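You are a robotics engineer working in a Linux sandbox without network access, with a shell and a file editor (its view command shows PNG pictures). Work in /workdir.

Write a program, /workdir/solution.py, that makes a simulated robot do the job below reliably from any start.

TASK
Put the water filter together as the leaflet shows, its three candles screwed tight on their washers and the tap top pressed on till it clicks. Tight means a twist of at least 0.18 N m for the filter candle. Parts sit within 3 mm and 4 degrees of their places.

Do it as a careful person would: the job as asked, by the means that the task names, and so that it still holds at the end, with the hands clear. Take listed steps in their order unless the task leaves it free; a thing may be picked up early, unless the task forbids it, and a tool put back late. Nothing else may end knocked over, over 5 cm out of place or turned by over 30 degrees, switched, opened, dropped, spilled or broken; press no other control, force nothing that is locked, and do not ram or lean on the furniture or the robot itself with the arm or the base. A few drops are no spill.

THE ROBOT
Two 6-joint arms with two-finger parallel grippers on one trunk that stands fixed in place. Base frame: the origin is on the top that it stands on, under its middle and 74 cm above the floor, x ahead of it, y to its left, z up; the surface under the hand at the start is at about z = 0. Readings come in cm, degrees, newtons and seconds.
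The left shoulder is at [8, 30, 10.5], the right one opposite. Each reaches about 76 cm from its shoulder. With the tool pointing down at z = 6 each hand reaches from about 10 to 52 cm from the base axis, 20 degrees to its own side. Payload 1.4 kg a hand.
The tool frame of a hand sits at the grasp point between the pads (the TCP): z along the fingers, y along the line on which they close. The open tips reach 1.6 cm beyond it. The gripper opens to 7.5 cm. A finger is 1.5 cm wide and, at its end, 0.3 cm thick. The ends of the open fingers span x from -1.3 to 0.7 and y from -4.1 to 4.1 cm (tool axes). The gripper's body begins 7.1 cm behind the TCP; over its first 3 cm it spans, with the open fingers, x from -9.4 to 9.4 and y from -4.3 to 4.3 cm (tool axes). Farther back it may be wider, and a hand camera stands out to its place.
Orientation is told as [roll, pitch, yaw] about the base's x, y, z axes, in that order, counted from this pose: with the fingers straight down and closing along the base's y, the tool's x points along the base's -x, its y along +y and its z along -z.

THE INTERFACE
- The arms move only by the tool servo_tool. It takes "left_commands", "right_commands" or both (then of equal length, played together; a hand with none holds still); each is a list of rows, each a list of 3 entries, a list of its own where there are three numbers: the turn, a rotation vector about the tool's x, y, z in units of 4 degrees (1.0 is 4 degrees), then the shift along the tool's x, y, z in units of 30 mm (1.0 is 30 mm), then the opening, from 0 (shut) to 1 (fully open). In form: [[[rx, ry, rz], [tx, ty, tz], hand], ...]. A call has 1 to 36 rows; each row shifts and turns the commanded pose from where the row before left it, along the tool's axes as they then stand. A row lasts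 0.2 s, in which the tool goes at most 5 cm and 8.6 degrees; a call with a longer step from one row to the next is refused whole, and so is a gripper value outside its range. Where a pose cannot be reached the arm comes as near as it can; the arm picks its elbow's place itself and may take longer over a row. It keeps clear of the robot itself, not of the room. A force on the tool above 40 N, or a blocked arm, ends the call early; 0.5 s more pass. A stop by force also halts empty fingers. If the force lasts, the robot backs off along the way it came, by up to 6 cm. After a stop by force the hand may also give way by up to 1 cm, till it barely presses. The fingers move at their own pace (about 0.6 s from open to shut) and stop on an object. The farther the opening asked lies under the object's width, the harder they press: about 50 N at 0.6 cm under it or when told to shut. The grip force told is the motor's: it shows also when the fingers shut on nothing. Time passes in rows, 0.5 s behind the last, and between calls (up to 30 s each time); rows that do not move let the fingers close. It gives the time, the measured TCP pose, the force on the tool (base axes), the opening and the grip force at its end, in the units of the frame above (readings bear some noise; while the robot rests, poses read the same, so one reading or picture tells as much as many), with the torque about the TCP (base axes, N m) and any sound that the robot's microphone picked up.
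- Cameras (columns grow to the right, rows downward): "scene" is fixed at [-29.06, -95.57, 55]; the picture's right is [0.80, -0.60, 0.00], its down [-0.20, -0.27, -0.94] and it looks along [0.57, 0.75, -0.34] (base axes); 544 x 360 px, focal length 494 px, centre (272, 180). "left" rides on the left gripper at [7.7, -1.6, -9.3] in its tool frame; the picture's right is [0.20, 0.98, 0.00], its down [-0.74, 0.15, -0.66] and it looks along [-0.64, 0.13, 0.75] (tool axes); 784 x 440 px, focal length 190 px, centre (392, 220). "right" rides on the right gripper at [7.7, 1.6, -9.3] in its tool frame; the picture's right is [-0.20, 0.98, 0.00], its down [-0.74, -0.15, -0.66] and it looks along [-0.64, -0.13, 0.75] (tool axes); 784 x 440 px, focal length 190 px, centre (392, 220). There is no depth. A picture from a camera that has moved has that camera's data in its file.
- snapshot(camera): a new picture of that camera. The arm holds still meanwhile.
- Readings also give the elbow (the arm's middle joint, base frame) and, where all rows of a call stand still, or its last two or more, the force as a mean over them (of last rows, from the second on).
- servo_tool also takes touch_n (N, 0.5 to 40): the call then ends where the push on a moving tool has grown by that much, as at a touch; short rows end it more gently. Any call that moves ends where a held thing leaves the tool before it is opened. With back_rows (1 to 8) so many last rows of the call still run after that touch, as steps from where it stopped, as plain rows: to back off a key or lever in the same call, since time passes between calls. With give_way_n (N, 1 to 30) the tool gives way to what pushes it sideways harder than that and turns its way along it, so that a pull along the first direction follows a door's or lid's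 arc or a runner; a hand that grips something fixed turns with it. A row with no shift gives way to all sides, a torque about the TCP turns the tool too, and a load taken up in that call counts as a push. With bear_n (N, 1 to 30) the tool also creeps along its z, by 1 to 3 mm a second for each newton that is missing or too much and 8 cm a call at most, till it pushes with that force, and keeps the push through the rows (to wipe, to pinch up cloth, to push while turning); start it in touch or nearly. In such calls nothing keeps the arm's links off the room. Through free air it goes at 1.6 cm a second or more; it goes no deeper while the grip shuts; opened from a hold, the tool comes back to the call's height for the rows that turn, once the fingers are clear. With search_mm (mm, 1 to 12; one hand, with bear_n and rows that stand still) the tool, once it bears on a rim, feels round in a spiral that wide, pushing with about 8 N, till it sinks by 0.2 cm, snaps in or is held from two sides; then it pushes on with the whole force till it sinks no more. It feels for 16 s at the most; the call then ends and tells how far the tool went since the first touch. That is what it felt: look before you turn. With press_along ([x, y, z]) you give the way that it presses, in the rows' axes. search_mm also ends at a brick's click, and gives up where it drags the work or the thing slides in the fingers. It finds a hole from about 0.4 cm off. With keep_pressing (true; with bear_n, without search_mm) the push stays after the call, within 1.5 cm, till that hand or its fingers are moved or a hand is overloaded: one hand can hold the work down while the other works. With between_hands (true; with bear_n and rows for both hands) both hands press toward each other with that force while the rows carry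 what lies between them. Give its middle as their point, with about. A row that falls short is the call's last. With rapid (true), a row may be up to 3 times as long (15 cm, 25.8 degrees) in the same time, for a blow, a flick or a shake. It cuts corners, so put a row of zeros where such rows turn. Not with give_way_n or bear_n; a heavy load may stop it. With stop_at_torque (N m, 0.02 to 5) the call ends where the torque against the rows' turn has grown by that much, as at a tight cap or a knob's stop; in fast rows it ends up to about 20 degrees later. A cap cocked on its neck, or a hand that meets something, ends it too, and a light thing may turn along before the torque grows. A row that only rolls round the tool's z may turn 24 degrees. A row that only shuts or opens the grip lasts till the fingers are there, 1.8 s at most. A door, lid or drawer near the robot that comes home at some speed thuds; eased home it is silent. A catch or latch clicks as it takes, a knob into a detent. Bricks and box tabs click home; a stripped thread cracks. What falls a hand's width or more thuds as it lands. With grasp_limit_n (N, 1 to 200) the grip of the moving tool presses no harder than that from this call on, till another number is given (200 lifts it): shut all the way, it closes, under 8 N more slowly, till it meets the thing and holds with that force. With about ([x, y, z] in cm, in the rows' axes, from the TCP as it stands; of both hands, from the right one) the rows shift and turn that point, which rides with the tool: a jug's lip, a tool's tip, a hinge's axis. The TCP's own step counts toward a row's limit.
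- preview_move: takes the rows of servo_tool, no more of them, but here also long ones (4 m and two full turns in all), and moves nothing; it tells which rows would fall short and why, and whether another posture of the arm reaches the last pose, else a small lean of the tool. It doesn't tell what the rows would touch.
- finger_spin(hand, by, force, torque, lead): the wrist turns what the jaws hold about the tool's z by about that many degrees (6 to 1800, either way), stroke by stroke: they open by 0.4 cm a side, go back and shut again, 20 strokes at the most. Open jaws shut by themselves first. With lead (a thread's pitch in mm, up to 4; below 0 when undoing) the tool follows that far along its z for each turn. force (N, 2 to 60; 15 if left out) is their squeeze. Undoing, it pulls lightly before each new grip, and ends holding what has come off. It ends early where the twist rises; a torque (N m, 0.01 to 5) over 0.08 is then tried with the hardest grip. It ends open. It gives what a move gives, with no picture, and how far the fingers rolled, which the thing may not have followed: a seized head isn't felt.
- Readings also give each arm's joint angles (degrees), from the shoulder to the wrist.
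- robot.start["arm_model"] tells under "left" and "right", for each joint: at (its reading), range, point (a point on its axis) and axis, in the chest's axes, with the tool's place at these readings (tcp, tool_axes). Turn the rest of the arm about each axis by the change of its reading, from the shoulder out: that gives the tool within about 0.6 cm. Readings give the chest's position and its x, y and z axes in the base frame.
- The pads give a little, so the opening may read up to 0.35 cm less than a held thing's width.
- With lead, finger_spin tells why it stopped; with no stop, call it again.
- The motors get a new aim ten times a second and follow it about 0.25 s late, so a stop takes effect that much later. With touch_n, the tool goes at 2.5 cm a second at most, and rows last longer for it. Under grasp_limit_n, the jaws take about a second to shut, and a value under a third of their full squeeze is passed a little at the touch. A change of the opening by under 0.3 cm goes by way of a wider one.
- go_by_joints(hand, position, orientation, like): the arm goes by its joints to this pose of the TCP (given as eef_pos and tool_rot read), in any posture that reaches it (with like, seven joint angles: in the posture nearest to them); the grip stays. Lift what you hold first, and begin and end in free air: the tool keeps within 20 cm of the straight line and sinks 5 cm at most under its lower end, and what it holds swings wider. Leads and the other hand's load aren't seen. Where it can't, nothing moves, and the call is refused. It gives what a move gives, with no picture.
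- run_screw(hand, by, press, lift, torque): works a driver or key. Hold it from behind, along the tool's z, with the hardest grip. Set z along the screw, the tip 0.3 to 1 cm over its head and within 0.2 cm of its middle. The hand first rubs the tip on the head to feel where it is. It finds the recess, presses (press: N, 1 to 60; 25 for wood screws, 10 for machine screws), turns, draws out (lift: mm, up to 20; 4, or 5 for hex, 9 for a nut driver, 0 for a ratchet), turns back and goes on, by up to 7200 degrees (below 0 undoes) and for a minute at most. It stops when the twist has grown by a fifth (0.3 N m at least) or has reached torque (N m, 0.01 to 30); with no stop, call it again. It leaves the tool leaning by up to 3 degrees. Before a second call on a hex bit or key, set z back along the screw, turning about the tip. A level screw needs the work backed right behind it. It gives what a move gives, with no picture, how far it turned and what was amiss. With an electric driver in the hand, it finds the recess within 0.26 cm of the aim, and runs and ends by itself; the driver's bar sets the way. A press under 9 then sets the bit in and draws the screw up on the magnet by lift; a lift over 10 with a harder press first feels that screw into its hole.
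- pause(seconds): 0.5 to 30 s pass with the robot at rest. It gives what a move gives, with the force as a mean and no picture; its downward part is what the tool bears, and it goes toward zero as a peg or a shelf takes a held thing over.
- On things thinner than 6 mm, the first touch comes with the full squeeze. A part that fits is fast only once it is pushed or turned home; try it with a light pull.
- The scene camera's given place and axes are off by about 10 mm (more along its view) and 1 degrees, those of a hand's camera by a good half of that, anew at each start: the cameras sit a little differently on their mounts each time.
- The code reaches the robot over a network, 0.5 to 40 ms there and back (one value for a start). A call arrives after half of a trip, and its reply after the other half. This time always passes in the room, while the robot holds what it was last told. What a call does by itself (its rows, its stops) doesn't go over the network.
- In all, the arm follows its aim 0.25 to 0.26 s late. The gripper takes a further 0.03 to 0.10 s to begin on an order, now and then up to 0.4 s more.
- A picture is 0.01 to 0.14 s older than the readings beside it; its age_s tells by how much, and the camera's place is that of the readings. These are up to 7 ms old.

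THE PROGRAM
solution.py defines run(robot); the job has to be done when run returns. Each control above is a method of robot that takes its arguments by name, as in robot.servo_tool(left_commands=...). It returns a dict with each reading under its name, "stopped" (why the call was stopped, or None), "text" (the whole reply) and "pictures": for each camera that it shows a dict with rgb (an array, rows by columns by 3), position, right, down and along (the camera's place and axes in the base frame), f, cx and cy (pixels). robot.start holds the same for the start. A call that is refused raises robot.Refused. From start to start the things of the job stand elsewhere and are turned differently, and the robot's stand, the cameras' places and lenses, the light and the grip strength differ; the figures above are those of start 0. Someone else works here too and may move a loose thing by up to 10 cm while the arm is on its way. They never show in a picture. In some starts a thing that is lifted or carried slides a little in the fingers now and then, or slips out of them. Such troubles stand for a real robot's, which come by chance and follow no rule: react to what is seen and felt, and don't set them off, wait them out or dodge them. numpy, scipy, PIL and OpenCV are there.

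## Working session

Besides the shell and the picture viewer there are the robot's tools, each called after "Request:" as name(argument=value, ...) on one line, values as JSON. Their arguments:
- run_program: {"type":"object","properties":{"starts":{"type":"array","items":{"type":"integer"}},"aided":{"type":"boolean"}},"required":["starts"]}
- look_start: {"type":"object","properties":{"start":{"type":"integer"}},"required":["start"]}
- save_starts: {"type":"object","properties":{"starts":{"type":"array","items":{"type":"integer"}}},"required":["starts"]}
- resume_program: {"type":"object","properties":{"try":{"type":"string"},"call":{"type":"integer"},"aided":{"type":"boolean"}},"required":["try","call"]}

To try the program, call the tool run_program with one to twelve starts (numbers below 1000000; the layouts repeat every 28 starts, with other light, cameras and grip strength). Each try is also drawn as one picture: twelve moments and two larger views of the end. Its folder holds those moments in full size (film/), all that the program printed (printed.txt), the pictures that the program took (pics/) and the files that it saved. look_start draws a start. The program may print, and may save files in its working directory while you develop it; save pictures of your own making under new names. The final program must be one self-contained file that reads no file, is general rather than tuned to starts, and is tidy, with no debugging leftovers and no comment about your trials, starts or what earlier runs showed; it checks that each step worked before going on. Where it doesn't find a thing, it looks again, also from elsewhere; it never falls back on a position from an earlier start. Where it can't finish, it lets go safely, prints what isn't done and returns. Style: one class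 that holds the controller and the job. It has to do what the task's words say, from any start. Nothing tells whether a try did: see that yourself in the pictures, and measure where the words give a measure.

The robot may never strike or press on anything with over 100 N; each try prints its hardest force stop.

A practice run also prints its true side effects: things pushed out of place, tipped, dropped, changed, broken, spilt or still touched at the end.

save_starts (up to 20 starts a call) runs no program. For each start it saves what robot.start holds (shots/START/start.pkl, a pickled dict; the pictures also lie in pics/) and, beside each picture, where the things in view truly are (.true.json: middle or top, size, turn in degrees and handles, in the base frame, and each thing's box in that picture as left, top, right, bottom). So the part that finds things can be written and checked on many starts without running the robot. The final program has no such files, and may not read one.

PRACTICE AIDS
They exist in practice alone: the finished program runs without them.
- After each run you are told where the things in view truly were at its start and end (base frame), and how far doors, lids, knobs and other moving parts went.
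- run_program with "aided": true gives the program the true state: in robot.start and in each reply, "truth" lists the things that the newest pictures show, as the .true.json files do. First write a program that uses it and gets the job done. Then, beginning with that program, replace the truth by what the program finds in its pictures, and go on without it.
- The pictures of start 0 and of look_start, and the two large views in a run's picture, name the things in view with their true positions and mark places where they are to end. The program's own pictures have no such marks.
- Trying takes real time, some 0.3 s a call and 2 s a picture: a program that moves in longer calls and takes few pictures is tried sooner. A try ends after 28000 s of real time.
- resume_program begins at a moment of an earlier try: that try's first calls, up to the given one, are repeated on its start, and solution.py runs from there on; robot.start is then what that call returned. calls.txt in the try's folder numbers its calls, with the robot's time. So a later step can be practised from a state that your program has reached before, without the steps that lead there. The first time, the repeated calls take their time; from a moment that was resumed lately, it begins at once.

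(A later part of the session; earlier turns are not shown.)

```bash
cd /workdir && ls && wc -l src/* && cat build.sh && ls dev && cat src/a_geometry.py src/b_parts.py
```

```text
__pycache__
build.sh
dev
pics
runs
shots
solution.py
src
start0
v
  201 src/a_geometry.py
  162 src/b_parts.py
  259 src/c_vision.py
  125 src/d_class.py
  280 src/e_seeing.py
  298 src/f_moving.py
  113 src/g_planning.py
  170 src/h_handling.py
   73 src/i_screwing.py
  125 src/j_job.py
 1806 total
#!/bin/bash
# build.sh [extra files] : concatenates src into solution.py
cd /workdir; cat src/*.py "$@" > solution.py; python3 -m py_compile solution.py
_e.py
aims.py
ba.pkl
ba.py
body.pkl
col.py
ed.py
err.py
err2.py
finger.py
fit0.py
harness.py
k.py
kin.py
layouts.py
layouts2.py
lib.py
lk.py
mounts.pkl
n.sh
ov.py
plans.py
rect.py
s.sh
shapes0.py
sheet.py
sv.py
t1.py
t10.py
t11.py
t12.py
t13.py
t14.py
t15.py
t16.py
t17.py
t18.py
t19.py
t2.py
t20.py
t3.py
t4.py
t5.py
t6.py
t7.py
t8.py
t9.py
tr.py
truejob.py
tw.py
vis0.py
x1.py
x10.py
x11.py
x2.py
x3.py
x4.py
x5.py
x6.py
x7.py
x8.py
x9.py
x_lib.py
zoom.py
"""Puts a candle water filter together with two arms, in the order of its leaflet.

The hand cameras match the outlines of the parts. One Kalman filter turns these
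matches into the poses of the parts and the errors of the arms and cameras.
Lengths are in cm, poses are 4 x 4 matrices, angles are in degrees unless they
belong to a small motion (a shift and a rotation vector in radians).
"""
from types import SimpleNamespace as Record

import cv2
import numpy as np
from numpy.linalg import inv, norm, solve
from scipy.ndimage import distance_transform_edt
from scipy.sparse.csgraph import dijkstra
from scipy.spatial.transform import Rotation

DEG = np.pi / 180


# ---------------------------------------------------------------- geometry

def turn(axis, degrees):
    """Pose(s) turned about x, y or z (axis 0, 1 or 2)."""
    a, i, j = np.radians(degrees), (axis + 1) % 3, (axis + 2) % 3
    T = np.zeros(np.shape(a) + (4, 4)) + np.eye(4)
    T[..., i, i] = T[..., j, j] = np.cos(a)
    T[..., j, i], T[..., i, j] = np.sin(a), -np.sin(a)
    return T


def shift(x, y, z):
    T = np.zeros(np.broadcast(x, y, z).shape + (4, 4)) + np.eye(4)
    T[..., 0, 3], T[..., 1, 3], T[..., 2, 3] = x, y, z
    return T


def as_pose(motion):
    T = shift(*motion[:3])
    T[:3, :3] = Rotation.from_rotvec(motion[3:]).as_matrix()
    return T


def as_motion(T):
    return np.r_[T[:3, 3], Rotation.from_matrix(T[:3, :3]).as_rotvec()]


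def between(start, end, length, degrees):
    """Poses that lead straight from one pose to another, in steps of at most this length and turn."""
    motion = as_motion(inv(start) @ end)
    count = int(max(norm(motion[:3]) / length, norm(motion[3:]) / DEG / degrees)) + 1
    return [start @ as_pose(motion * (k + 1) / count) for k in range(count)]


def adjoint(T):
    """Maps a small motion in the frame T to one in the frame that T is given in."""
    R = T[:3, :3]
    return np.block([[R, np.cross(T[:3, 3], R.T).T], [np.zeros((3, 3)), R]])


def apply(T, points):
    return np.asarray(points) @ T[..., :3, :3].swapaxes(-1, -2) + (T[:3, 3] if T.ndim == 2 else T[..., None, :3, 3])


def unit(v):
    return v / np.maximum(norm(v, axis=-1, keepdims=True), 1e-9)


def heading(v):
    return np.degrees(np.arctan2(v[..., 1], v[..., 0]))


def lean(T):
    """Angle between a frame's z and the vertical."""
    return np.degrees(np.arccos(np.clip(abs(T[..., 2, 2]), 0, 1)))


def grid(*axes):
    return np.stack(np.meshgrid(*axes, indexing="ij"), -1).reshape(-1, len(axes))


def spread(shifts, degrees):
    """Covariance of a small motion with these deviations."""
    return np.diag(np.r_[np.ones(3) * shifts, np.ones(3) * degrees * DEG] ** 2)


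# ---------------------------------------------------------------- the robot

SIDES = {"left": 1, "right": -1}
LINKS = [((0, 0, 0), 2), ((2, 0, 0), 1), ((0, 0, 26.4), 1), ((-6, 0, 24.5), 1), ((0, 0, 7.4), 0), ((0, 0, 0), 2)]
WRIST_TO_TOOL = shift(4.4, 0, 16.63)
JOINT_MIDDLE = np.array([0, 15, 88.5, 0, 0, 0])
JOINT_RANGE = np.array([148, 103, 86.5, 85, 88, 118])
DOWN = np.diag([-1.0, 1, -1, 1])
FULL_GAP = 7.5
PARKED = {"left": np.array([15.0, -30, 80, 78, 0, 0]), "right": np.array([-40.0, -30, 80, 78, 0, 0])}
OTHER = {"left": "right", "right": "left"}
TABLE = grid(np.arange(-10, 85.0), np.arange(-75, 100.0)).reshape(95, 175, 2)


def shoulder(hand):
    return shift(6, 30 * SIDES[hand], 10.5)


def tool_pose(yaw, tilt):
    """Fingers closing level, heading for yaw and tilted that way from straight down."""
    return turn(2, yaw) @ turn(1, -np.asarray(tilt)) @ DOWN


def link_frames(hand, q):
    """Frames of the six joints and of the tool."""
    T, frames = shoulder(hand), []
    for i, (offset, axis) in enumerate(LINKS):
        T = T @ shift(*offset) @ turn(axis, q[..., i])
        frames.append(T)
    return frames + [T @ WRIST_TO_TOOL]


def joint_angles(hand, T):
    """Elbow-up joint angles for tool pose(s); out of reach, those of the stretched arm."""
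    W = inv(shoulder(hand)) @ T @ inv(WRIST_TO_TOOL)
    swing = heading(W[..., :2, 3])
    W = turn(2, -swing) @ W
    pitch = np.arctan2(W[..., 0, 2], W[..., 2, 2]) % (2 * np.pi)
    r, z = W[..., 0, 3] - 2 - 7.4 * np.sin(pitch), W[..., 2, 3] - 7.4 * np.cos(pitch)
    upper, fore = 26.4, np.hypot(6, 24.5)
    bend = np.arccos(np.clip((r * r + z * z - upper ** 2 - fore ** 2) / (2 * upper * fore), -1, 1))
    raised = np.arctan2(r, z) - np.arctan2(fore * np.sin(bend), upper + fore * np.cos(bend))
    elbow = bend + np.arctan2(6, 24.5)
    return np.degrees(np.stack([swing * DEG, raised, elbow, pitch - raised - elbow,
                                -np.arcsin(W[..., 1, 2]), np.arctan2(W[..., 1, 0], W[..., 1, 1])], -1))


def joint_margin(q):
    """How far an arm is from its joints' ends, from full stretch and from having its wrist over its shoulder."""
    upper, fore, wrist = np.moveaxis(np.cumsum(q[..., 1:4], -1) * DEG, -1, 0)
    radius = 2 + 26.4 * np.sin(upper) + 24.5 * np.sin(fore) - 6 * np.cos(fore) + 7.4 * np.sin(wrist)
    return np.minimum((JOINT_RANGE - abs(q - JOINT_MIDDLE)).min(-1), np.minimum((q[..., 2] - 26) / 3, 2 * radius - 8))


def travel(start, end):
    """The cost of a move from one set of joint angles to another."""
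    return norm((end - start) * [1, 1, 0.8, 0.5, 0.4, 0.3], axis=-1) + 12


def joint_twists(frames):
    """Small motion of the world frame for each degree that a joint turns."""
    axes = np.stack([T[..., :3, axis] for T, (_, axis) in zip(frames, LINKS)], -2)
    points = np.stack([T[..., :3, 3] for T in frames[:6]], -2)
    return np.concatenate([np.cross(points, axes), axes], -1) * DEG


def joint_error_terms(hand, q, slack):
    """What a joint's error depends on: offset, two terms of its angle, load, backlash, drift."""
    frames = link_frames(hand, q)
    twists = joint_twists(frames)
    mass_centre = apply(frames[6], [(-4, 0, -13)])
    load = (twists[..., :3] + np.cross(twists[..., 3:], mass_centre))[..., 2] / (15 * DEG)
    a, one = (q - [0, 0, 95, 55, 0, 0]) * DEG, np.ones_like(q)
    return np.stack([one, np.sin(a), np.cos(a) - 1, load, one * slack, one], -2)


JOINT_DRIFT = np.array([0.07, 0.07, 0.08, 0.12, 0.12, 0.15])
JOINT_ERRORS = np.array([[1.5, 1.5, 1.5, 2, 2, 2], [1.0] * 6, [1.0] * 6, [0.3, 0.3, 0.4, 0.7, 0.7, 0.7],
                         [0.08] * 6, JOINT_DRIFT])


def finger_pieces(gap):
    """Corners of the convex pieces that make up the two fingers, in the tool frame."""
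    def section(z, thick):
        inner, back = 0.04 * (1.6 - z) - 0.05, -0.51 - 0.886 * (1.6 - z)
        return [(0.7, inner, z), (0.7, thick, z), (back, inner, z), (back, min(thick, 0.26 + 0.1 * (1.6 - z)), z)]
    tip, knee, root = section(1.6, 0.25), section(-0.7, 0.56), section(-4.9, 2.23)
    return np.array([(np.array(piece) + [0, gap / 2, 0]) * [1, side, 1]
                     for side in (-1, 1) for piece in (tip + knee, knee + root)])


def beads(start, end, count):
    """Spheres (x, y, z, radius) along a line."""
    return np.linspace(start, end, count)


def hand_spheres(hand, gap):
    """Spheres that fill the fingers, the gripper's body and the camera, in the tool frame."""
    finger = np.vstack([beads((0.55, 0.12, 1.45, 0.16), (0.4, 0.33, -0.7, 0.3), 5),
                        beads((0.1, 0.7, -1.8, 0.6), (-0.4, 1.3, -5.2, 1.1), 4),
                        beads((-0.4, 0.12, 1.45, 0.16), (-5.1, 0.5, -4.0, 0.4), 8),
                        beads((-6.0, 0.8, -5.0, 0.8), (-8.6, 0.8, -6.2, 0.9), 3),
                        beads((-1.2, 0.5, -1.5, 0.5), (-3.2, 1.1, -5.2, 1.1), 3)]) + [0, gap / 2, 0, 0]
    body = np.c_[grid([-7.7, -4.4, -1], [-2.9, 0, 2.9], [-8.3]), np.full(9, 2.0)]
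    y = -1.6 * SIDES[hand]
    return np.vstack([finger, finger * [1, -1, 1, 1], body, beads((2, y, -10.5, 0.7), (6.5, y, -10.4, 0.7), 4),
                      [(8.4, y, -10.2, 1.8)], beads((-4.4, 0, -12, 3.3), (-4.4, 0, -17, 3.6), 2)])


# Spheres that fill the arm's links, by the number of the joint that carries them.
LINK_SPHERES = {0: np.array([(0, 0, -6, 6), (1, 0, 0, 5.5)]),
                1: beads((0, 0, 5, 4.5), (0, 0, 26.4, 4.8), 6),
                2: np.vstack([[(-4, 0, 2, 4.5)], beads((-6, 0, 6, 3.2), (-6, 0, 24.5, 3.8), 6)]),
                3: np.array([(-4, 0, 2.5, 3.2), (-7.5, 0, 7.4, 3.5), (-4, 0, 7.4, 3.5)])}
# The room's fixed neighbour of the arms: the camera pole between them.
POLE_SPHERES = beads((0, 0, 2, 4), (-6, 0, 50, 3), 12)


# ---------------------------------------------------------------- the parts

WOOD, WALL, WHITE, BLUE, RED, BLACK, GREY, CREAM, SHADE, VAGUE, CLEAR = range(11)
COLOURS = np.array([(135, 105, 80), (125, 126, 118), (185, 183, 177), (50, 85, 150), (170, 40, 35), (35, 35, 37),
                    (85, 85, 88), (175, 165, 143), (105, 105, 103), [np.nan] * 3, (24, 71, 200)])
TRANSMISSION = np.array([0.66, 0.79, 0.88])


def lathe(profile, at=(0, 0, 0), axis=(0, 0, 1)):
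    """Cone bands (origin, axis, r0, z0, r1, z1, colour) through points (r, z[, colour from here on])."""
    bands, colour = [], None
    for a, b in zip(profile, profile[1:]):
        colour = a[2] if len(a) > 2 else colour
        bands.append([*at, *axis, *a[:2], *b[:2], colour])
    return np.array(bands, float)


def three(radius):
    return [turn(2, a)[:3, 0] * radius for a in (0, 120, 240)]


TAP, PINS, STUDS = (-12.23, 0, 0), three(9.31), three(-4.2)
SHAPES = {
    "base": np.vstack([
        lathe([(0, 0, WHITE), (8.55, 0), (7.96, 4.95), (0, 4.95)]),
        lathe([(7.96, 4.95, CLEAR), (7.96, 15.93)]),
        lathe([(0, 4.13, WHITE), (.48, 4.13), (.66, 5.55), (.91, 5.55), (1.11, 5.85), (1.11, 6.77), (1.36, 6.77),
               (1.36, 7.07), (1.11, 7.07), (1.11, 7.97), (1.01, 8.07), (.73, 8.07, SHADE), (.68, 6.3), (0, 6.3)], TAP),
        lathe([(1.26, 8, WHITE), (1.26, 8.3), (.64, 8.3), (.64, 11.1)], (0, 0, 6.1), (-1, 0, 0)),
        *[lathe([(.28, 15.94, BLUE), (.28, 17.1), (.1, 17.35), (0, 17.35)], p) for p in PINS],
        *[lathe([(0, 15.2, VAGUE), (1.45, 15.2), (1.45, 15.94), (.8, 15.94, WHITE), (0, 15.94)], p * .98) for p in PINS]]),
    "deck": np.vstack([
        lathe([(0, 0, WHITE), (7.6, 0), (7.6, .65), (8.39, .65), (8.39, 2.07), (8.14, 2.07), (8.14, 1.1),
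               (.69, 1.1), (.69, 4.04), (.59, 4.14), (0, 4.14)]),
        *[lathe([(.81, 1.1, GREY), (.81, 2.58), (.59, 2.83), (0, 2.83)], p) for p in STUDS],
        *[lathe([(.4, .76, WHITE), (.85, .76), (.85, 1.14), (.4, 1.14), (.4, .76)], p) for p in PINS]]),
    "lid": lathe([(3.62, .6, BLUE), (7.5, .6), (7.5, 0), (7.6, 0), (7.6, .6), (8.16, .6), (8.16, .89), (4, 1.3),
                  (4, 2.57), (3.62, 2.57), (3.62, .6)]),
    "cap": lathe([(0, 0, BLUE), (2.8, 0), (2.8, .7), (4.09, .7), (4.09, .9), (1.06, 1.1), (1.06, 2.73),
                  (.91, 2.88), (0, 2.88)]),
    "candle": lathe([(0, 0, BLUE), (2.26, 0), (2.36, .1), (2.36, 1.17, CREAM), (2.29, 1.22), (2.29, 6.14),
                     (1.99, 6.75), (1.37, 6.75, BLUE), (1.37, 8.14), (1.17, 8.34), (0, 8.34)]),
    "strainer": lathe([(0, 0, WHITE), (3.3, 0), (3.3, 1.73), (3.99, 1.73), (3.99, 2.72), (3.15, 2.72, SHADE),
                       (3.15, .46), (0, .46)]),
    "tap top": lathe([(0, 0, BLUE), (1.44, 0), (1.49, .05), (1.49, 2.46), (1.34, 2.61), (.75, 2.61), (.75, 3),
                      (.6, 3.15), (0, 3.15)]),
    "washer": lathe([(.89, 0, BLACK), (1.8, 0), (1.8, .7), (.89, .7), (.89, 0)]),
    "seal": lathe([(0, 0, RED), (.49, 0), (.64, .15), (.64, 2.41), (.54, 2.51), (0, 2.51)]),
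    "tank": lathe([(7.89, 0, CLEAR), (7.89, 11.15)]),
}
COUNTS = {kind: 3 if kind in ("washer", "candle") else 1 for kind in SHAPES}
# The angle after which a part looks the same again, for those that are not simply round.
PERIODS = {"base": 360, "deck": 120}
# A part shows from above as a ring: colour, height, inner and outer radius.
MARKS = {"base": ("pale", 4.95, 0, 8), "deck": ("white", 1.6, 0, 8.4), "lid": ("blue", 1.1, 3.6, 8.2),
         "cap": ("blue", 1, 0, 4.1), "candle": ("blue", 7.6, 0, 1.5), "strainer": ("white", 2.2, 2.5, 4),
         "tap top": ("blue", 1.5, 0, 1.7), "washer": ("black", .4, .8, 1.8), "seal": ("red", 1.25, 0, .8),
         "tank": ("tinted", 5.6, 0, 8)}
# The parts that may come to lie on their sides, and how they show then.
FALLEN_MARKS = {"seal": ("red", .9, 0, 1), "tap top": ("blue", 1.5, 0, 1.8), "candle": ("cream", 3, 0, 2.8)}
# What the hand must keep clear of, as upright rings: x, y, inner and outer radius, bottom, top.
SOLIDS = {kind: np.array(rings, float) for kind, rings in {
    "base": [(0, 0, -9, 8.5, 0, 5), (0, 0, 7.8, 8.1, 5, 16), (-12.23, 0, -9, 1.3, 4.1, 8.1),
             (-9.5, 0, -9, 1.3, 4.9, 7.3), *[(x, y, -9, 1, 15.2, 17.5) for x, y, _ in PINS]],
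    "deck": [(0, 0, -9, 8.4, 0, 1.1), (0, 0, 8.1, 8.4, 1.1, 2.1), (0, 0, -9, .7, 1.1, 4.2),
             *[(x, y, -9, .8, 1.1, 2.85) for x, y, _ in STUDS], *[(x, y, -9, .9, .7, 1.2) for x, y, _ in PINS]],
    "lid": [(0, 0, 3.6, 8.2, 0, 1.2), (0, 0, 3.6, 4, 1.2, 2.7)],
    "cap": [(0, 0, -9, 4.1, 0, 1.1), (0, 0, -9, 1.1, 1.1, 3)],
    "candle": [(0, 0, -9, 2.35, 0, 6.75), (0, 0, -9, 1.4, 6.75, 8.4)],
    "strainer": [(0, 0, -9, 3.3, 0, .5), (0, 0, 3.1, 4, .5, 2.8)],
    "tap top": [(0, 0, -9, 1.5, 0, 3.2)],
    "washer": [(0, 0, -9, 1.8, 0, .8)],
    "seal": [(0, 0, -9, .65, 0, 2.5)],
    "tank": [(0, 0, 7.75, 8, 0, 11.2)],
}.items()}


def bounding_ball(kind):
    rings = SOLIDS[kind]
    half = rings[:, 5].max() / 2
    return np.array([0, 0, half]), np.hypot((norm(rings[:, :2], axis=1) + rings[:, 3]).max(), half) + 0.1


def lies(T):
    return lean(T) > 60


def squared(T):
    """The pose without its small tilt and its turn about its own axis."""
    return shift(*T[:3, 3]) @ (turn(2, heading(T[:2, 2])) @ turn(1, 90) if lies(T) else np.eye(4))


def on_its_side(kind):
    """The pose of a part that lies along x, with its middle over the origin."""
    return shift(0, 0, SOLIDS[kind][0, 3]) @ turn(1, 90) @ shift(*-bounding_ball(kind)[0])


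def on_level(kind, T, shifts, degrees):
    """Covariance of the pose of a part that can only slide and turn on what it rests on."""
    A = adjoint(inv(T) @ shift(*apply(T, bounding_ball(kind)[0])))
    return A @ spread([shifts, shifts, 0.02], [0.1, 0.1, degrees]) @ A.T


def solids(kind, T):
    """The upright rings that a part at this pose fills."""
    rings = SOLIDS[kind]
    if lies(T):
        radius, length = rings[0, 3], rings[:, 5].max()
        return np.array([(x, y, -9, radius, z - radius, z + radius)
                         for x, y, z in apply(T, np.linspace((0, 0, 0.1 * length), (0, 0, 0.85 * length), 3))])
    return np.c_[apply(T, rings[:, :3] * [1, 1, 0])[:, :2], rings[:, 2:4], rings[:, 4:] + T[2, 3]]


def part_spheres(kind):
    """Small spheres on the rims of a part that is carried."""
    circles = [(x, y, outer, z) for x, y, _, outer, bottom, top in SOLIDS[kind] if outer > 0.82 or not x
               for z in np.linspace(bottom, top, 2 + int((top - bottom) / 3))]
    return np.array([(x + (r - 0.1) * np.cos(a), y + (r - 0.1) * np.sin(a), z, 0.1) for x, y, r, z in circles
                     for a in np.linspace(0, 2 * np.pi, 4 + int(3 * r), endpoint=False)])


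# How each part is held: the radius of the pinched wall (0: across its middle), the height of the fingertips,
# the width between the fingers, how much wider they come and go, and how far they may lean sideways to get at it.
GRIPS = {kind: Record(radius=radius, low=low, width=width, play=play, roll=roll)
         for kind, (radius, low, width, play, roll) in {
             "seal": (0, 1.6, 1.28, 1.6, 20), "tap top": (0, 1.0, 2.98, 1.6, 14), "deck": (0, 2.2, 1.38, 1.8, 0),
             "washer": (0, .12, 3.6, 1.5, 0), "candle": (0, 7.0, 2.74, 1.6, 6), "tank": (7.89, 9.3, .3, 2.4, 0),
             "lid": (3.81, 1.45, .45, 2.0, 0), "strainer": (3.57, 1.8, .85, 1.8, 0), "cap": (0, 1.3, 2.12, 1.6, 0)}.items()}
# Where each part goes: on which part, at which height, from how far above that it must be led in,
# and how far it may be canted as it is put there, since it then drops flat by itself.
SEATS = {kind: Record(on=on, height=height, entry=entry, cant=cant) for kind, (on, height, entry, cant) in {
    "seal": ("base", 6.8, 1.3, 0), "tap top": ("base", 7.1, 2.25, 0), "deck": ("base", 15.3, 1.35, 0),
    "washer": ("deck", 1.1, 1.75, 0), "candle": ("deck", 2.5, .35, 0), "tank": ("deck", 1.1, 1.0, 0),
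    "lid": ("tank", 10.55, .6, 4), "strainer": ("lid", .84, 1.75, 8), "cap": ("strainer", 2.02, .7, 12)}.items()}
THREAD_END, PITCH = 1.9, 0.2
STEPS = ["seal", "tap top", "deck", *["washer"] * 3, *["candle"] * 3, "tank", "lid", "strainer", "cap"]
TILTS, YAWS = np.arange(-48, 73, 4.0), np.arange(-180, 180, 10.0)


def grip_pose(kind, tilt, side=1, roll=0):
    """The tool in the frame of the part that it holds, heading along that frame's x."""
    grip, a = GRIPS[kind], np.asarray(tilt) * DEG
    pinch = shift(0.4 * (kind == "tank"), side * grip.radius, grip.low + 0.55 * abs(np.sin(a)) + 0.45 * np.cos(a))
    return pinch @ turn(0, roll) @ tool_pose(0, tilt) @ shift(-0.15, 0, -1.15)


def cant_worth(kind, cant):
    """What is left of a grip's ease if the part has to drop flat from this cant."""
    return 1 - SOLIDS[kind][:, 3].max() ** 2 * cant / 500


def make_seat(on, place):
    return Record(on=on, place=place, pose=shift(*place))


def stances(kind, leaning):
    """The sides and rolls with which a part can be held, the plainest first."""
    grip = GRIPS[kind]
    rolls = np.array([0, -0.5, 0.5, -1, 1]) * grip.roll if leaning and grip.roll else [0]
    return grid([1, -1] if grip.radius else [1], rolls)
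```

```bash
cd /workdir && cat src/c_vision.py src/d_class.py
```

```text
# ---------------------------------------------------------------- pictures of the parts

def tone(rgb):
    """Brightness and two hues on a log scale, so that the light cancels out of their differences."""
    log = np.log(rgb + 12.0)
    return np.stack([log.mean(-1) * 0.45, log[..., 2] - log[..., 0], (log[..., 0] - log[..., 1]) * 0.6], -1)


def project(view, points):
    return points[..., :2] / np.maximum(points[..., 2:], 1e-3) * view.focal + view.centre


def rays_through(view, camera, pixels):
    return unit(np.c_[(pixels - view.centre) / view.focal, np.ones(len(pixels))]) @ camera[:3, :3].T


def sample(image, pixels, border=cv2.BORDER_REPLICATE):
    pixels = np.clip(pixels, -9, 9999).astype("f4")
    return cv2.remap(image, pixels[..., 0], pixels[..., 1], cv2.INTER_LINEAR, borderMode=border)


def unhidden(view, pixels):
    """Which pixels lie in the picture and off the robot."""
    return sample(view.free, pixels[None], cv2.BORDER_CONSTANT)[0] > 0.5


def sharpness(way, height):
    """From 0 to 1: how well a camera at this height shows the table that far off."""
    return np.clip((62 - np.hypot(way, height)) / 37, 0, 1) * np.clip(2.7 - way / height, 0, 1)


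def band_normals(bands):
    along = unit(bands[:, 8:10] - bands[:, 6:8])
    return along[:, 1], -along[:, 0]


def band_hits(bands, eye, rays):
    """Both distances at which each ray meets each band, or infinity."""
    o = eye - bands[:, :3]
    oz, dz = (o * bands[:, 3:6]).sum(1), rays @ bands[:, 3:6].T
    A, B, C = 1 - dz * dz, rays @ o.T - dz * oz, (o * o).sum(1) - oz * oz
    nr, nz = band_normals(bands)
    e, g = nr * bands[:, 6] + nz * (bands[:, 7] - oz), nz * dz
    square = nr * nr * (B * B - A * C) + A * e * e + 2 * B * e * g + C * g * g
    root = abs(nr) * np.sqrt(np.maximum(square, 0))
    t = (np.array([-root, root]) - (nr * nr * B + e * g)) / (nr * nr * A - g * g + 1e-15)
    dr, dh = np.sqrt(np.maximum(A * t * t + 2 * B * t + C, 0)) - bands[:, 6], oz + t * dz - bands[:, 7]
    along, length = dh * nr - dr * nz, norm(bands[:, 8:10] - bands[:, 6:8], axis=1)
    hit = (square >= 0) & (t > 0) & (along >= 0) & (along <= length) & (abs(dr * nr + dh * nz) < 1e-3)
    return np.where(hit, t, np.inf)


def render(view, camera, scene, pixels):
    """At each pixel: the colour, the depth, the scene's nearest entry (-1: none) and the clear walls before it."""
    eye, rays = camera[:3, 3], rays_through(view, camera, pixels)
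    depth = -eye[2] / np.minimum(rays[:, 2], -1e-3)
    cells = (eye + depth[:, None] * rays)[None, :, 1::-1] - TABLE[0, 0, ::-1]
    paint = np.where((rays[:, 2] < -0.1) & (sample(view.table, cells)[0] > 0.5), WOOD, WALL)
    owner, panes = np.full(len(rays), -1), []
    for number, (kind, T) in enumerate(scene):
        centre, radius = bounding_ball(kind)
        way = apply(T, centre) - eye
        i = np.flatnonzero((way @ way - np.maximum(rays @ way, 0) ** 2) < radius ** 2)
        if not len(i):
            continue
        bands = SHAPES[kind]
        t, clear = band_hits(bands, apply(inv(T), eye), rays[i] @ T[:3, :3]), bands[:, 10] == CLEAR
        if clear.any():
            panes.append((number, i, t[:, :, clear]))
        t = np.where(clear, np.inf, t.min(0))
        nearer = t.min(1) < depth[i]
        i, t = i[nearer], t[nearer]
        depth[i], paint[i], owner[i] = t.min(1), bands[t.argmin(1), 10], number
    layers = np.zeros(len(rays))
    for number, i, t in panes:
        crossed = (t < depth[i, None]).sum((0, 2))
        layers[i] += crossed
        owner[i[(crossed > 0) & (owner[i] < 0)]] = number
    through = TRANSMISSION ** layers[:, None]
    return through * COLOURS[paint] + (1 - through) * COLOURS[CLEAR], depth, owner, layers


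def outline(bands, eye):
    """Points and tangents of the rims and sides that may show as edges from the eye."""
    nr, nz = band_normals(bands)
    joined = np.r_[False, abs(bands[:-1, [0, 1, 2, 8, 9]] - bands[1:, [0, 1, 2, 6, 7]]).sum(1) < 1e-9, False]
    points, tangents = [], []
    for i, band in enumerate(bands):
        origin, axis, (r0, z0, r1, z1) = band[:3], band[3:6], band[6:10]
        ez = (eye - origin) @ axis
        u = eye - origin - ez * axis
        er = norm(u) + 1e-9
        u = u / er
        v = axis[[1, 2, 0]] * u[[2, 0, 1]] - axis[[2, 0, 1]] * u[[1, 2, 0]]
        step, length = 0.02 * np.hypot(er, ez - z0), np.hypot(r1 - r0, z1 - z0)
        cosine = (nr[i] * r0 - nz[i] * (ez - z0)) / (nr[i] * er + 1e-12)
        if length > 0.4 and abs(cosine) < 1 and nr[i] > 0:
            count = int(min(max(length / step, 2), 14))
            s = (np.arange(count)[:, None] + 0.5) / count
            for side in (-1, 1):
                w = cosine * u + side * np.sqrt(1 - cosine ** 2) * v
                points.append(origin + w * (r0 + s * (r1 - r0)) + axis * (z0 + s * (z1 - z0)))
                tangents.append(np.tile((w * (r1 - r0) + axis * (z1 - z0)) / length, (count, 1)))
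        for r, z, shared in [(r0, z0, joined[i])] + [(r1, z1, False)] * (not joined[i + 1]):
            if r < 0.05:
                continue
            count = int(min(max(6.3 * r / step, 12), 64))
            a = (np.arange(count)[:, None] + 0.5) * 2 * np.pi / count
            if shared:
                this, last = (nr[k] * (er * np.cos(a[:, 0]) - r) + nz[k] * (ez - z) > 0 for k in (i, i - 1))
                a = a[(this != last) | (this & (bands[i - 1, 10] != band[10]))]
            points.append(origin + axis * z + r * (np.cos(a) * u + np.sin(a) * v))
            tangents.append(np.cos(a) * v - np.sin(a) * u)
    return np.vstack(points), np.vstack(tangents)


def expected_edges(view, camera, kind, T, others):
    """The part's visible edge points, with their normals and the jumps of tone across them."""
    eye, M = camera[:3, 3], inv(camera) @ T
    points, tangents = outline(SHAPES[kind], apply(inv(T), eye))
    seen = apply(M, points)
    keep = (seen[:, 2] > 2) & unhidden(view, project(view, seen))
    if keep.sum() < 8:
        return None
    points, seen, pixels = points[keep], seen[keep], project(view, seen[keep])
    normals = unit(project(view, seen + 0.01 * tangents[keep] @ M[:3, :3].T) - pixels) @ [[0, 1], [-1, 0]]
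    probes = pixels[:, None] + np.array([-1.5, -0.02, 0.02, 1.5])[:, None] * normals[:, None]
    colour, depth, _, layers = render(view, camera, [(kind, T)] + others, probes.reshape(-1, 2))
    tones = tone(colour).reshape(-1, 4, 3)
    before, size, after = norm(np.diff(tones, axis=1), axis=2).T
    keep = (size > 0.09) & (before + after < 0.4 * size)
    keep &= depth.reshape(-1, 4)[:, 1:3].max(1) > norm(seen, axis=1) - 0.1
    # A clear wall bends the view of what is close behind it.
    keep &= (kind == "tank") | (layers.reshape(-1, 4)[:, 1:3].min(1) == 0) | (norm(seen, axis=1) > 24)
    # Beyond the bare table there may be anything: a window, a leaflet. The picture tells what.
    beyond = (colour == COLOURS[WALL]).all(1).reshape(-1, 4)[:, 1:3] & (kind != "tank")
    beside = sample(view.tone, pixels[:, None] + np.array([[-4], [4]]) * normals[:, None])
    beyond &= norm(beside - tones[:, 1:3], axis=2) > 0.1
    jumps = np.diff(np.where(beyond[..., None], beside, tones[:, 1:3]), axis=1)[:, 0]
    keep &= ~beyond.any(1) | (norm(jumps, axis=1) > 0.17)
    return Record(points=points[keep], normals=normals[keep], jumps=jumps[keep]) if keep.sum() >= 8 else None


def pixel_motions(view, M, points):
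    """Pixels of points in the frame M, and how they move with a small motion of that frame."""
    seen = apply(M, points)
    slopes = (M[:2, :3] - (seen[:, :2] / seen[:, 2:])[:, :, None] * M[2, :3]) * view.focal / seen[:, 2, None, None]
    return project(view, seen), np.concatenate([slopes, np.cross(points[:, None], slopes)], -1)


def edge_strength(view, pixels, normals, jumps, half=1.2):
    """How much of each expected jump the picture shows at each of that edge's trial pixels."""
    step = sample(view.tone, pixels + half * normals[:, None]) - sample(view.tone, pixels - half * normals[:, None])
    size = norm(jumps, axis=1)[:, None]
    along = (step @ jumps[:, :, None])[..., 0] / size
    return (along - 0.35 * np.sqrt(np.maximum(np.einsum("ijk,ijk->ij", step, step) - along ** 2, 0))) / size


def edge_offsets(view, pixels, edges, reach):
    """How far along its normal each edge really lies, and whether it was found."""
    trials, normals = np.arange(-reach, reach + 0.1, 0.5), edges.normals[:, None]
    strength = edge_strength(view, pixels[:, None] + trials[:, None] * normals, edges.normals, edges.jumps)
    best = (strength * (1 - 0.4 * (trials / reach) ** 2)).argmax(1)
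    found = (strength[np.arange(len(best)), best] > 0.2) & (best > 0) & (best < len(trials) - 1)
    offsets, window = trials[best], np.arange(-2, 2.1, 0.5)
    for _ in range(2):
        line = sample(view.rgb, pixels[:, None] + (offsets[:, None] + window)[..., None] * normals)
        rise = (line[:, -2:] - line[:, :2]).sum(1)
        weights = np.maximum((np.diff(line, axis=1) * rise[:, None]).sum(-1), 0) ** 2 + 1e-6
        offsets = offsets + np.clip(weights @ (window[1:] - 0.25) / weights.sum(1), -0.7, 0.7)
    return offsets, found


def coarse_motion(view, M, edges, prior):
    """The small motion, out of those that the prior allows, that best lays the edges on the picture."""
    few = np.linspace(0, len(edges.points) - 1, min(len(edges.points), 64)).astype(int)
    pixels, motions = pixel_motions(view, M, edges.points[few])
    normals, root = edges.normals[few], np.linalg.cholesky(prior + 1e-12 * np.eye(6))
    _, sizes, ways = np.linalg.svd((normals[:, None] @ motions)[:, 0] @ root / np.sqrt(len(few)), full_matrices=False)
    step = 1.0
    while np.prod(2 * (3 * sizes // step) + 1) > 5000:
        step *= 1.15
    trials = grid(*[np.arange(-(3 * s // step), 3 * s // step + 1) * step / max(s, 1e-6) for s in sizes])
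    trials = trials[norm(trials, axis=1) < 3.5]
    moves = trials @ ways @ root.T
    strength = edge_strength(view, pixels[:, None] + (motions @ moves.T).swapaxes(1, 2), normals,
                             edges.jumps[few], 1.2 * step)
    return moves[(np.clip(strength, -0.1, 0.5).mean(0) - 0.004 * (trials ** 2).sum(1)).argmax()], step


def fit_edges(view, M, edges_at, prior):
    """Fits a model, expected at the pose M in the camera, to the picture.

    Gives its small motion, the information that the picture holds on that (matrix and
    vector), the number of edge points and the share of them that agree, and the same two
    for the marks: those points that show how the model is turned about its z.
    """
    edges = edges_at(np.eye(4))
    if edges is None:
        return None
    motion, step = coarse_motion(view, M, edges, prior)
    for reach in (1.5 + 1.5 * round(step), 3, 2):
        if reach > 2 and motion.any():
            edges = edges_at(as_pose(motion))
            if edges is None:
                return None
        pixels, motions = pixel_motions(view, M @ as_pose(motion), edges.points)
        rows = (edges.normals[:, None] @ motions)[:, 0]
        offsets, found = edge_offsets(view, pixels, edges, reach)
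        wanted, blur = offsets + rows @ motion, np.hypot(0.55, 0.025 * norm(rows[:, :3], axis=1))
        for _ in range(4):
            weights = found / (1 + ((wanted - rows @ motion) * 3 / reach) ** 2) / blur ** 2
            matrix, vector = rows.T @ (rows * weights[:, None]), rows.T @ (weights * wanted)
            motion = prior @ solve(np.eye(6) + matrix @ prior, vector)
    agree = found & (abs(wanted - rows @ motion) < 1.6 * blur)
    marks = abs(rows[:, 5]) > 1.5 * norm(rows[:, :3], axis=1)
    return Record(motion=motion, matrix=matrix, vector=vector, count=len(rows), marks=marks.sum(),
                  share=agree.sum() / (len(rows) + found.sum()) * 2,
                  marks_share=agree[marks].sum() / (marks.sum() + found[marks].sum() + 1e-9) * 2)


def best_turn(view, camera, kind, T, others):
    """The turn about its axis with which a part's off-centre features match the picture best."""
    support, fine = {0: 0}, np.arange(-5, 5.0)
    for yaw in range(0, PERIODS[kind], 10):
        M = inv(camera) @ T @ turn(2, yaw)
        edges = expected_edges(view, camera, kind, camera @ M, others)
        if edges:
            rows = (edges.normals[:, None] @ pixel_motions(view, M, edges.points)[1])[:, 0]
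            marks = abs(rows[:, 5]) > 1.5 * norm(rows[:, :3], axis=1)
            if marks.any():
                pixels = project(view, apply(M @ turn(2, fine), edges.points[marks])).swapaxes(0, 1)
                strength = edge_strength(view, pixels, edges.normals[marks], edges.jumps[marks], 2)
                support.update(zip(yaw + fine, (np.clip(strength, -0.1, 0.5) - 0.12).sum(0)))
    return max(support, key=support.get)


def finger_edges(view, mount, gap):
    """The dark outline of the fingers, for the camera at this mount."""
    pieces = finger_pieces(gap)
    corners = project(view, apply(inv(mount), pieces)).astype("f4")
    hulls = [cv2.convexHull(c, returnPoints=False)[:, 0] for c in corners]
    points, normals = [], []
    for piece, corner, hull in zip(pieces, corners, hulls):
        for a, b in zip(hull, np.roll(hull, -1)):
            normal = unit((corner[b] - corner[a])[::-1] * [1, -1])
            normal *= np.sign(normal @ (corner[a] - corner.mean(0)))
            count = int(norm(corner[b] - corner[a]) / 3) + 1
            for point in piece[a] + (np.arange(count)[:, None] + 0.5) / count * (piece[b] - piece[a]):
                outside = project(view, apply(inv(mount), point)) + normal
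                if point[2] > -4.3 and outside[1] < view.centre[1] + 56 and all(
                        cv2.pointPolygonTest(c[h], tuple(outside), False) < 0 for c, h in zip(corners, hulls)):
                    points.append(point)
                    normals.append(normal)
    if len(points) < 8:
        return None
    return Record(points=np.array(points), normals=np.array(normals), jumps=np.tile([0.4, 0, 0], (len(points), 1)))


# ---------------------------------------------------------------- the job

class Setback(Exception):
    """A step did not work out."""


ARM_ERRORS = 48
STATE_SIZE = 2 * (ARM_ERRORS + 6) + 6 * sum(COUNTS.values())


class FilterAssembly:
    """Estimates the scene, moves the arms and does the steps of the leaflet."""

    def __init__(self, robot):
        self.robot, self.reply, self.heard = robot, robot.start, ""
        self.covariance = np.zeros((STATE_SIZE, STATE_SIZE))
        self.arms, self.parts, self.sightings, self.round = {}, [], [], 0
        for number, hand in enumerate(SIDES):
            at, picture = number * (ARM_ERRORS + 6), robot.start["pictures"][hand]
            read = self.read_pose(hand)
            lens = shift(*picture["position"])
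            lens[:3, :3] = Rotation.from_matrix(np.c_[picture["right"], picture["down"], picture["along"]]).as_matrix()
            camera = Record(parent=hand, pose=inv(read) @ lens, at=at + ARM_ERRORS)
            self.arms[hand] = Record(at=at, errors=np.zeros(ARM_ERRORS), camera=camera, aim=read, trim=np.zeros(6),
                                     q=joint_angles(hand, read), slack=np.zeros(6), gap=FULL_GAP, held=None,
                                     refused=np.zeros((0, 6)))
            self.covariance[at:at + 36, at:at + 36] = np.diag(JOINT_ERRORS.ravel() ** 2)
            for block, prior in ((36, spread(0.4, 0.8)), (42, spread(0.3, 1.5)), (ARM_ERRORS, spread(0.45, 0.4))):
                self.loosen(Record(at=at + block), prior)
        self.footprints, self.coverage = np.zeros(TABLE.shape[:2], bool), np.zeros(TABLE.shape[:2])
        self.table = (TABLE[..., 0] < 76).astype("f4")
        self.wall, self.clutter, self.room, self.sought = None, None, None, []
        self.rng = np.random.default_rng(0)

    # ------------------------------------------------------------ the estimate

    def read_pose(self, hand):
        roll, pitch, yaw = self.reply[hand + "_tool_rot"]
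        return shift(*self.reply[hand + "_eef_pos"]) @ turn(2, yaw) @ turn(1, pitch) @ turn(0, roll) @ DOWN

    def true_frames(self, hand, q, slack=0):
        """Where the joints and the tool really are when the joints read q."""
        errors = self.arms[hand].errors
        foot = shoulder(hand) @ as_pose(errors[36:42]) @ inv(shoulder(hand))
        frames = link_frames(hand, q + (joint_error_terms(hand, q, slack) * errors[:36].reshape(6, 6)).sum(-2))
        frames[6] = frames[6] @ as_pose(errors[42:])
        return [foot @ T for T in frames]

    def joints_for(self, hand, T):
        """The joint readings at which the tool really is at T."""
        read = T
        for _ in range(2):
            q = joint_angles(hand, read)
            read = link_frames(hand, q)[6] @ inv(self.true_frames(hand, q)[6]) @ T
        return joint_angles(hand, read)

    def locate(self, node):
        """Pose of a hand, camera or part (None: the room), and its small motion by the state's errors."""
        if node is None:
            return np.eye(4), np.zeros((6, STATE_SIZE))
        if not isinstance(node, str):
            T, J = self.locate(node.parent)
            T = T @ node.pose
            J[:, node.at:node.at + 6] += adjoint(T)
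            return T, J
        arm, J = self.arms[node], np.zeros((6, STATE_SIZE))
        frames = self.true_frames(node, arm.q, arm.slack)
        by_joints = joint_twists(frames).T[:, None] * joint_error_terms(node, arm.q, arm.slack)
        J[:, arm.at:arm.at + ARM_ERRORS] = np.c_[by_joints.reshape(6, 36), adjoint(shoulder(node)), adjoint(frames[6])]
        return frames[6], J

    def pose(self, node):
        return self.locate(node)[0]

    def relative(self, node, origin):
        """Like locate, but seen from another node, with the small motion in the node's own frame."""
        (T, J), (T0, J0) = self.locate(node), self.locate(origin)
        return inv(T0) @ T, adjoint(inv(T)) @ (J - J0)

    def learn(self, J, matrix, vector):
        """Kalman update with information on the small motion J @ errors."""
        PJ = self.covariance @ J.T
        gain = PJ @ inv(np.eye(len(J)) + matrix @ J @ PJ)
        step = gain @ vector
        self.covariance -= gain @ matrix @ PJ.T
        self.covariance = (self.covariance + self.covariance.T) / 2
        for arm in self.arms.values():
            arm.errors += step[arm.at:arm.at + ARM_ERRORS]
        for node in self.parts + [arm.camera for arm in self.arms.values()]:
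            node.pose = node.pose @ as_pose(step[node.at:node.at + 6])

    def loosen(self, node, covariance):
        self.covariance[node.at:node.at + 6, node.at:node.at + 6] += covariance

    def put(self, part, parent, pose, covariance):
        """Forgets what was known of a part's pose and starts from this one."""
        part.parent, part.pose, part.missed = parent, pose, 0
        self.covariance[part.at:part.at + 6], self.covariance[:, part.at:part.at + 6] = 0, 0
        self.loosen(part, covariance)

    def attach(self, part, parent):
        """From now on the part moves with this parent."""
        part.pose, J = self.relative(part, parent)
        A = np.eye(STATE_SIZE)
        A[part.at:part.at + 6] = J
        part.parent, self.covariance = parent, A @ self.covariance @ A.T

    def take_reading(self, reply, hand, path):
        """Follows an arm that was led along these joint angles and has come to rest."""
        self.reply, self.heard, arm = reply, self.heard + (reply.get("heard") or ""), self.arms[hand]
        q = joint_angles(hand, self.read_pose(hand))
        if abs(q - arm.q).max() > 0.15 or len(path) > 2:
            for change in np.diff([arm.q, *path[:-2], q], axis=0):
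                arm.slack = np.clip(arm.slack + change / 0.3, -1, 1)
            kept, drift = 0.9 * np.exp(-abs(q - arm.q).max() / 25), slice(arm.at + 30, arm.at + 36)
            arm.errors[30:36] *= kept
            self.covariance[drift] *= kept
            self.covariance[:, drift] *= kept
            self.covariance[drift, drift] += (1 - kept ** 2) * np.diag(JOINT_DRIFT ** 2)
        arm.q = q

    def all_of(self, kind):
        return [part for part in self.parts if part.kind == kind]
```

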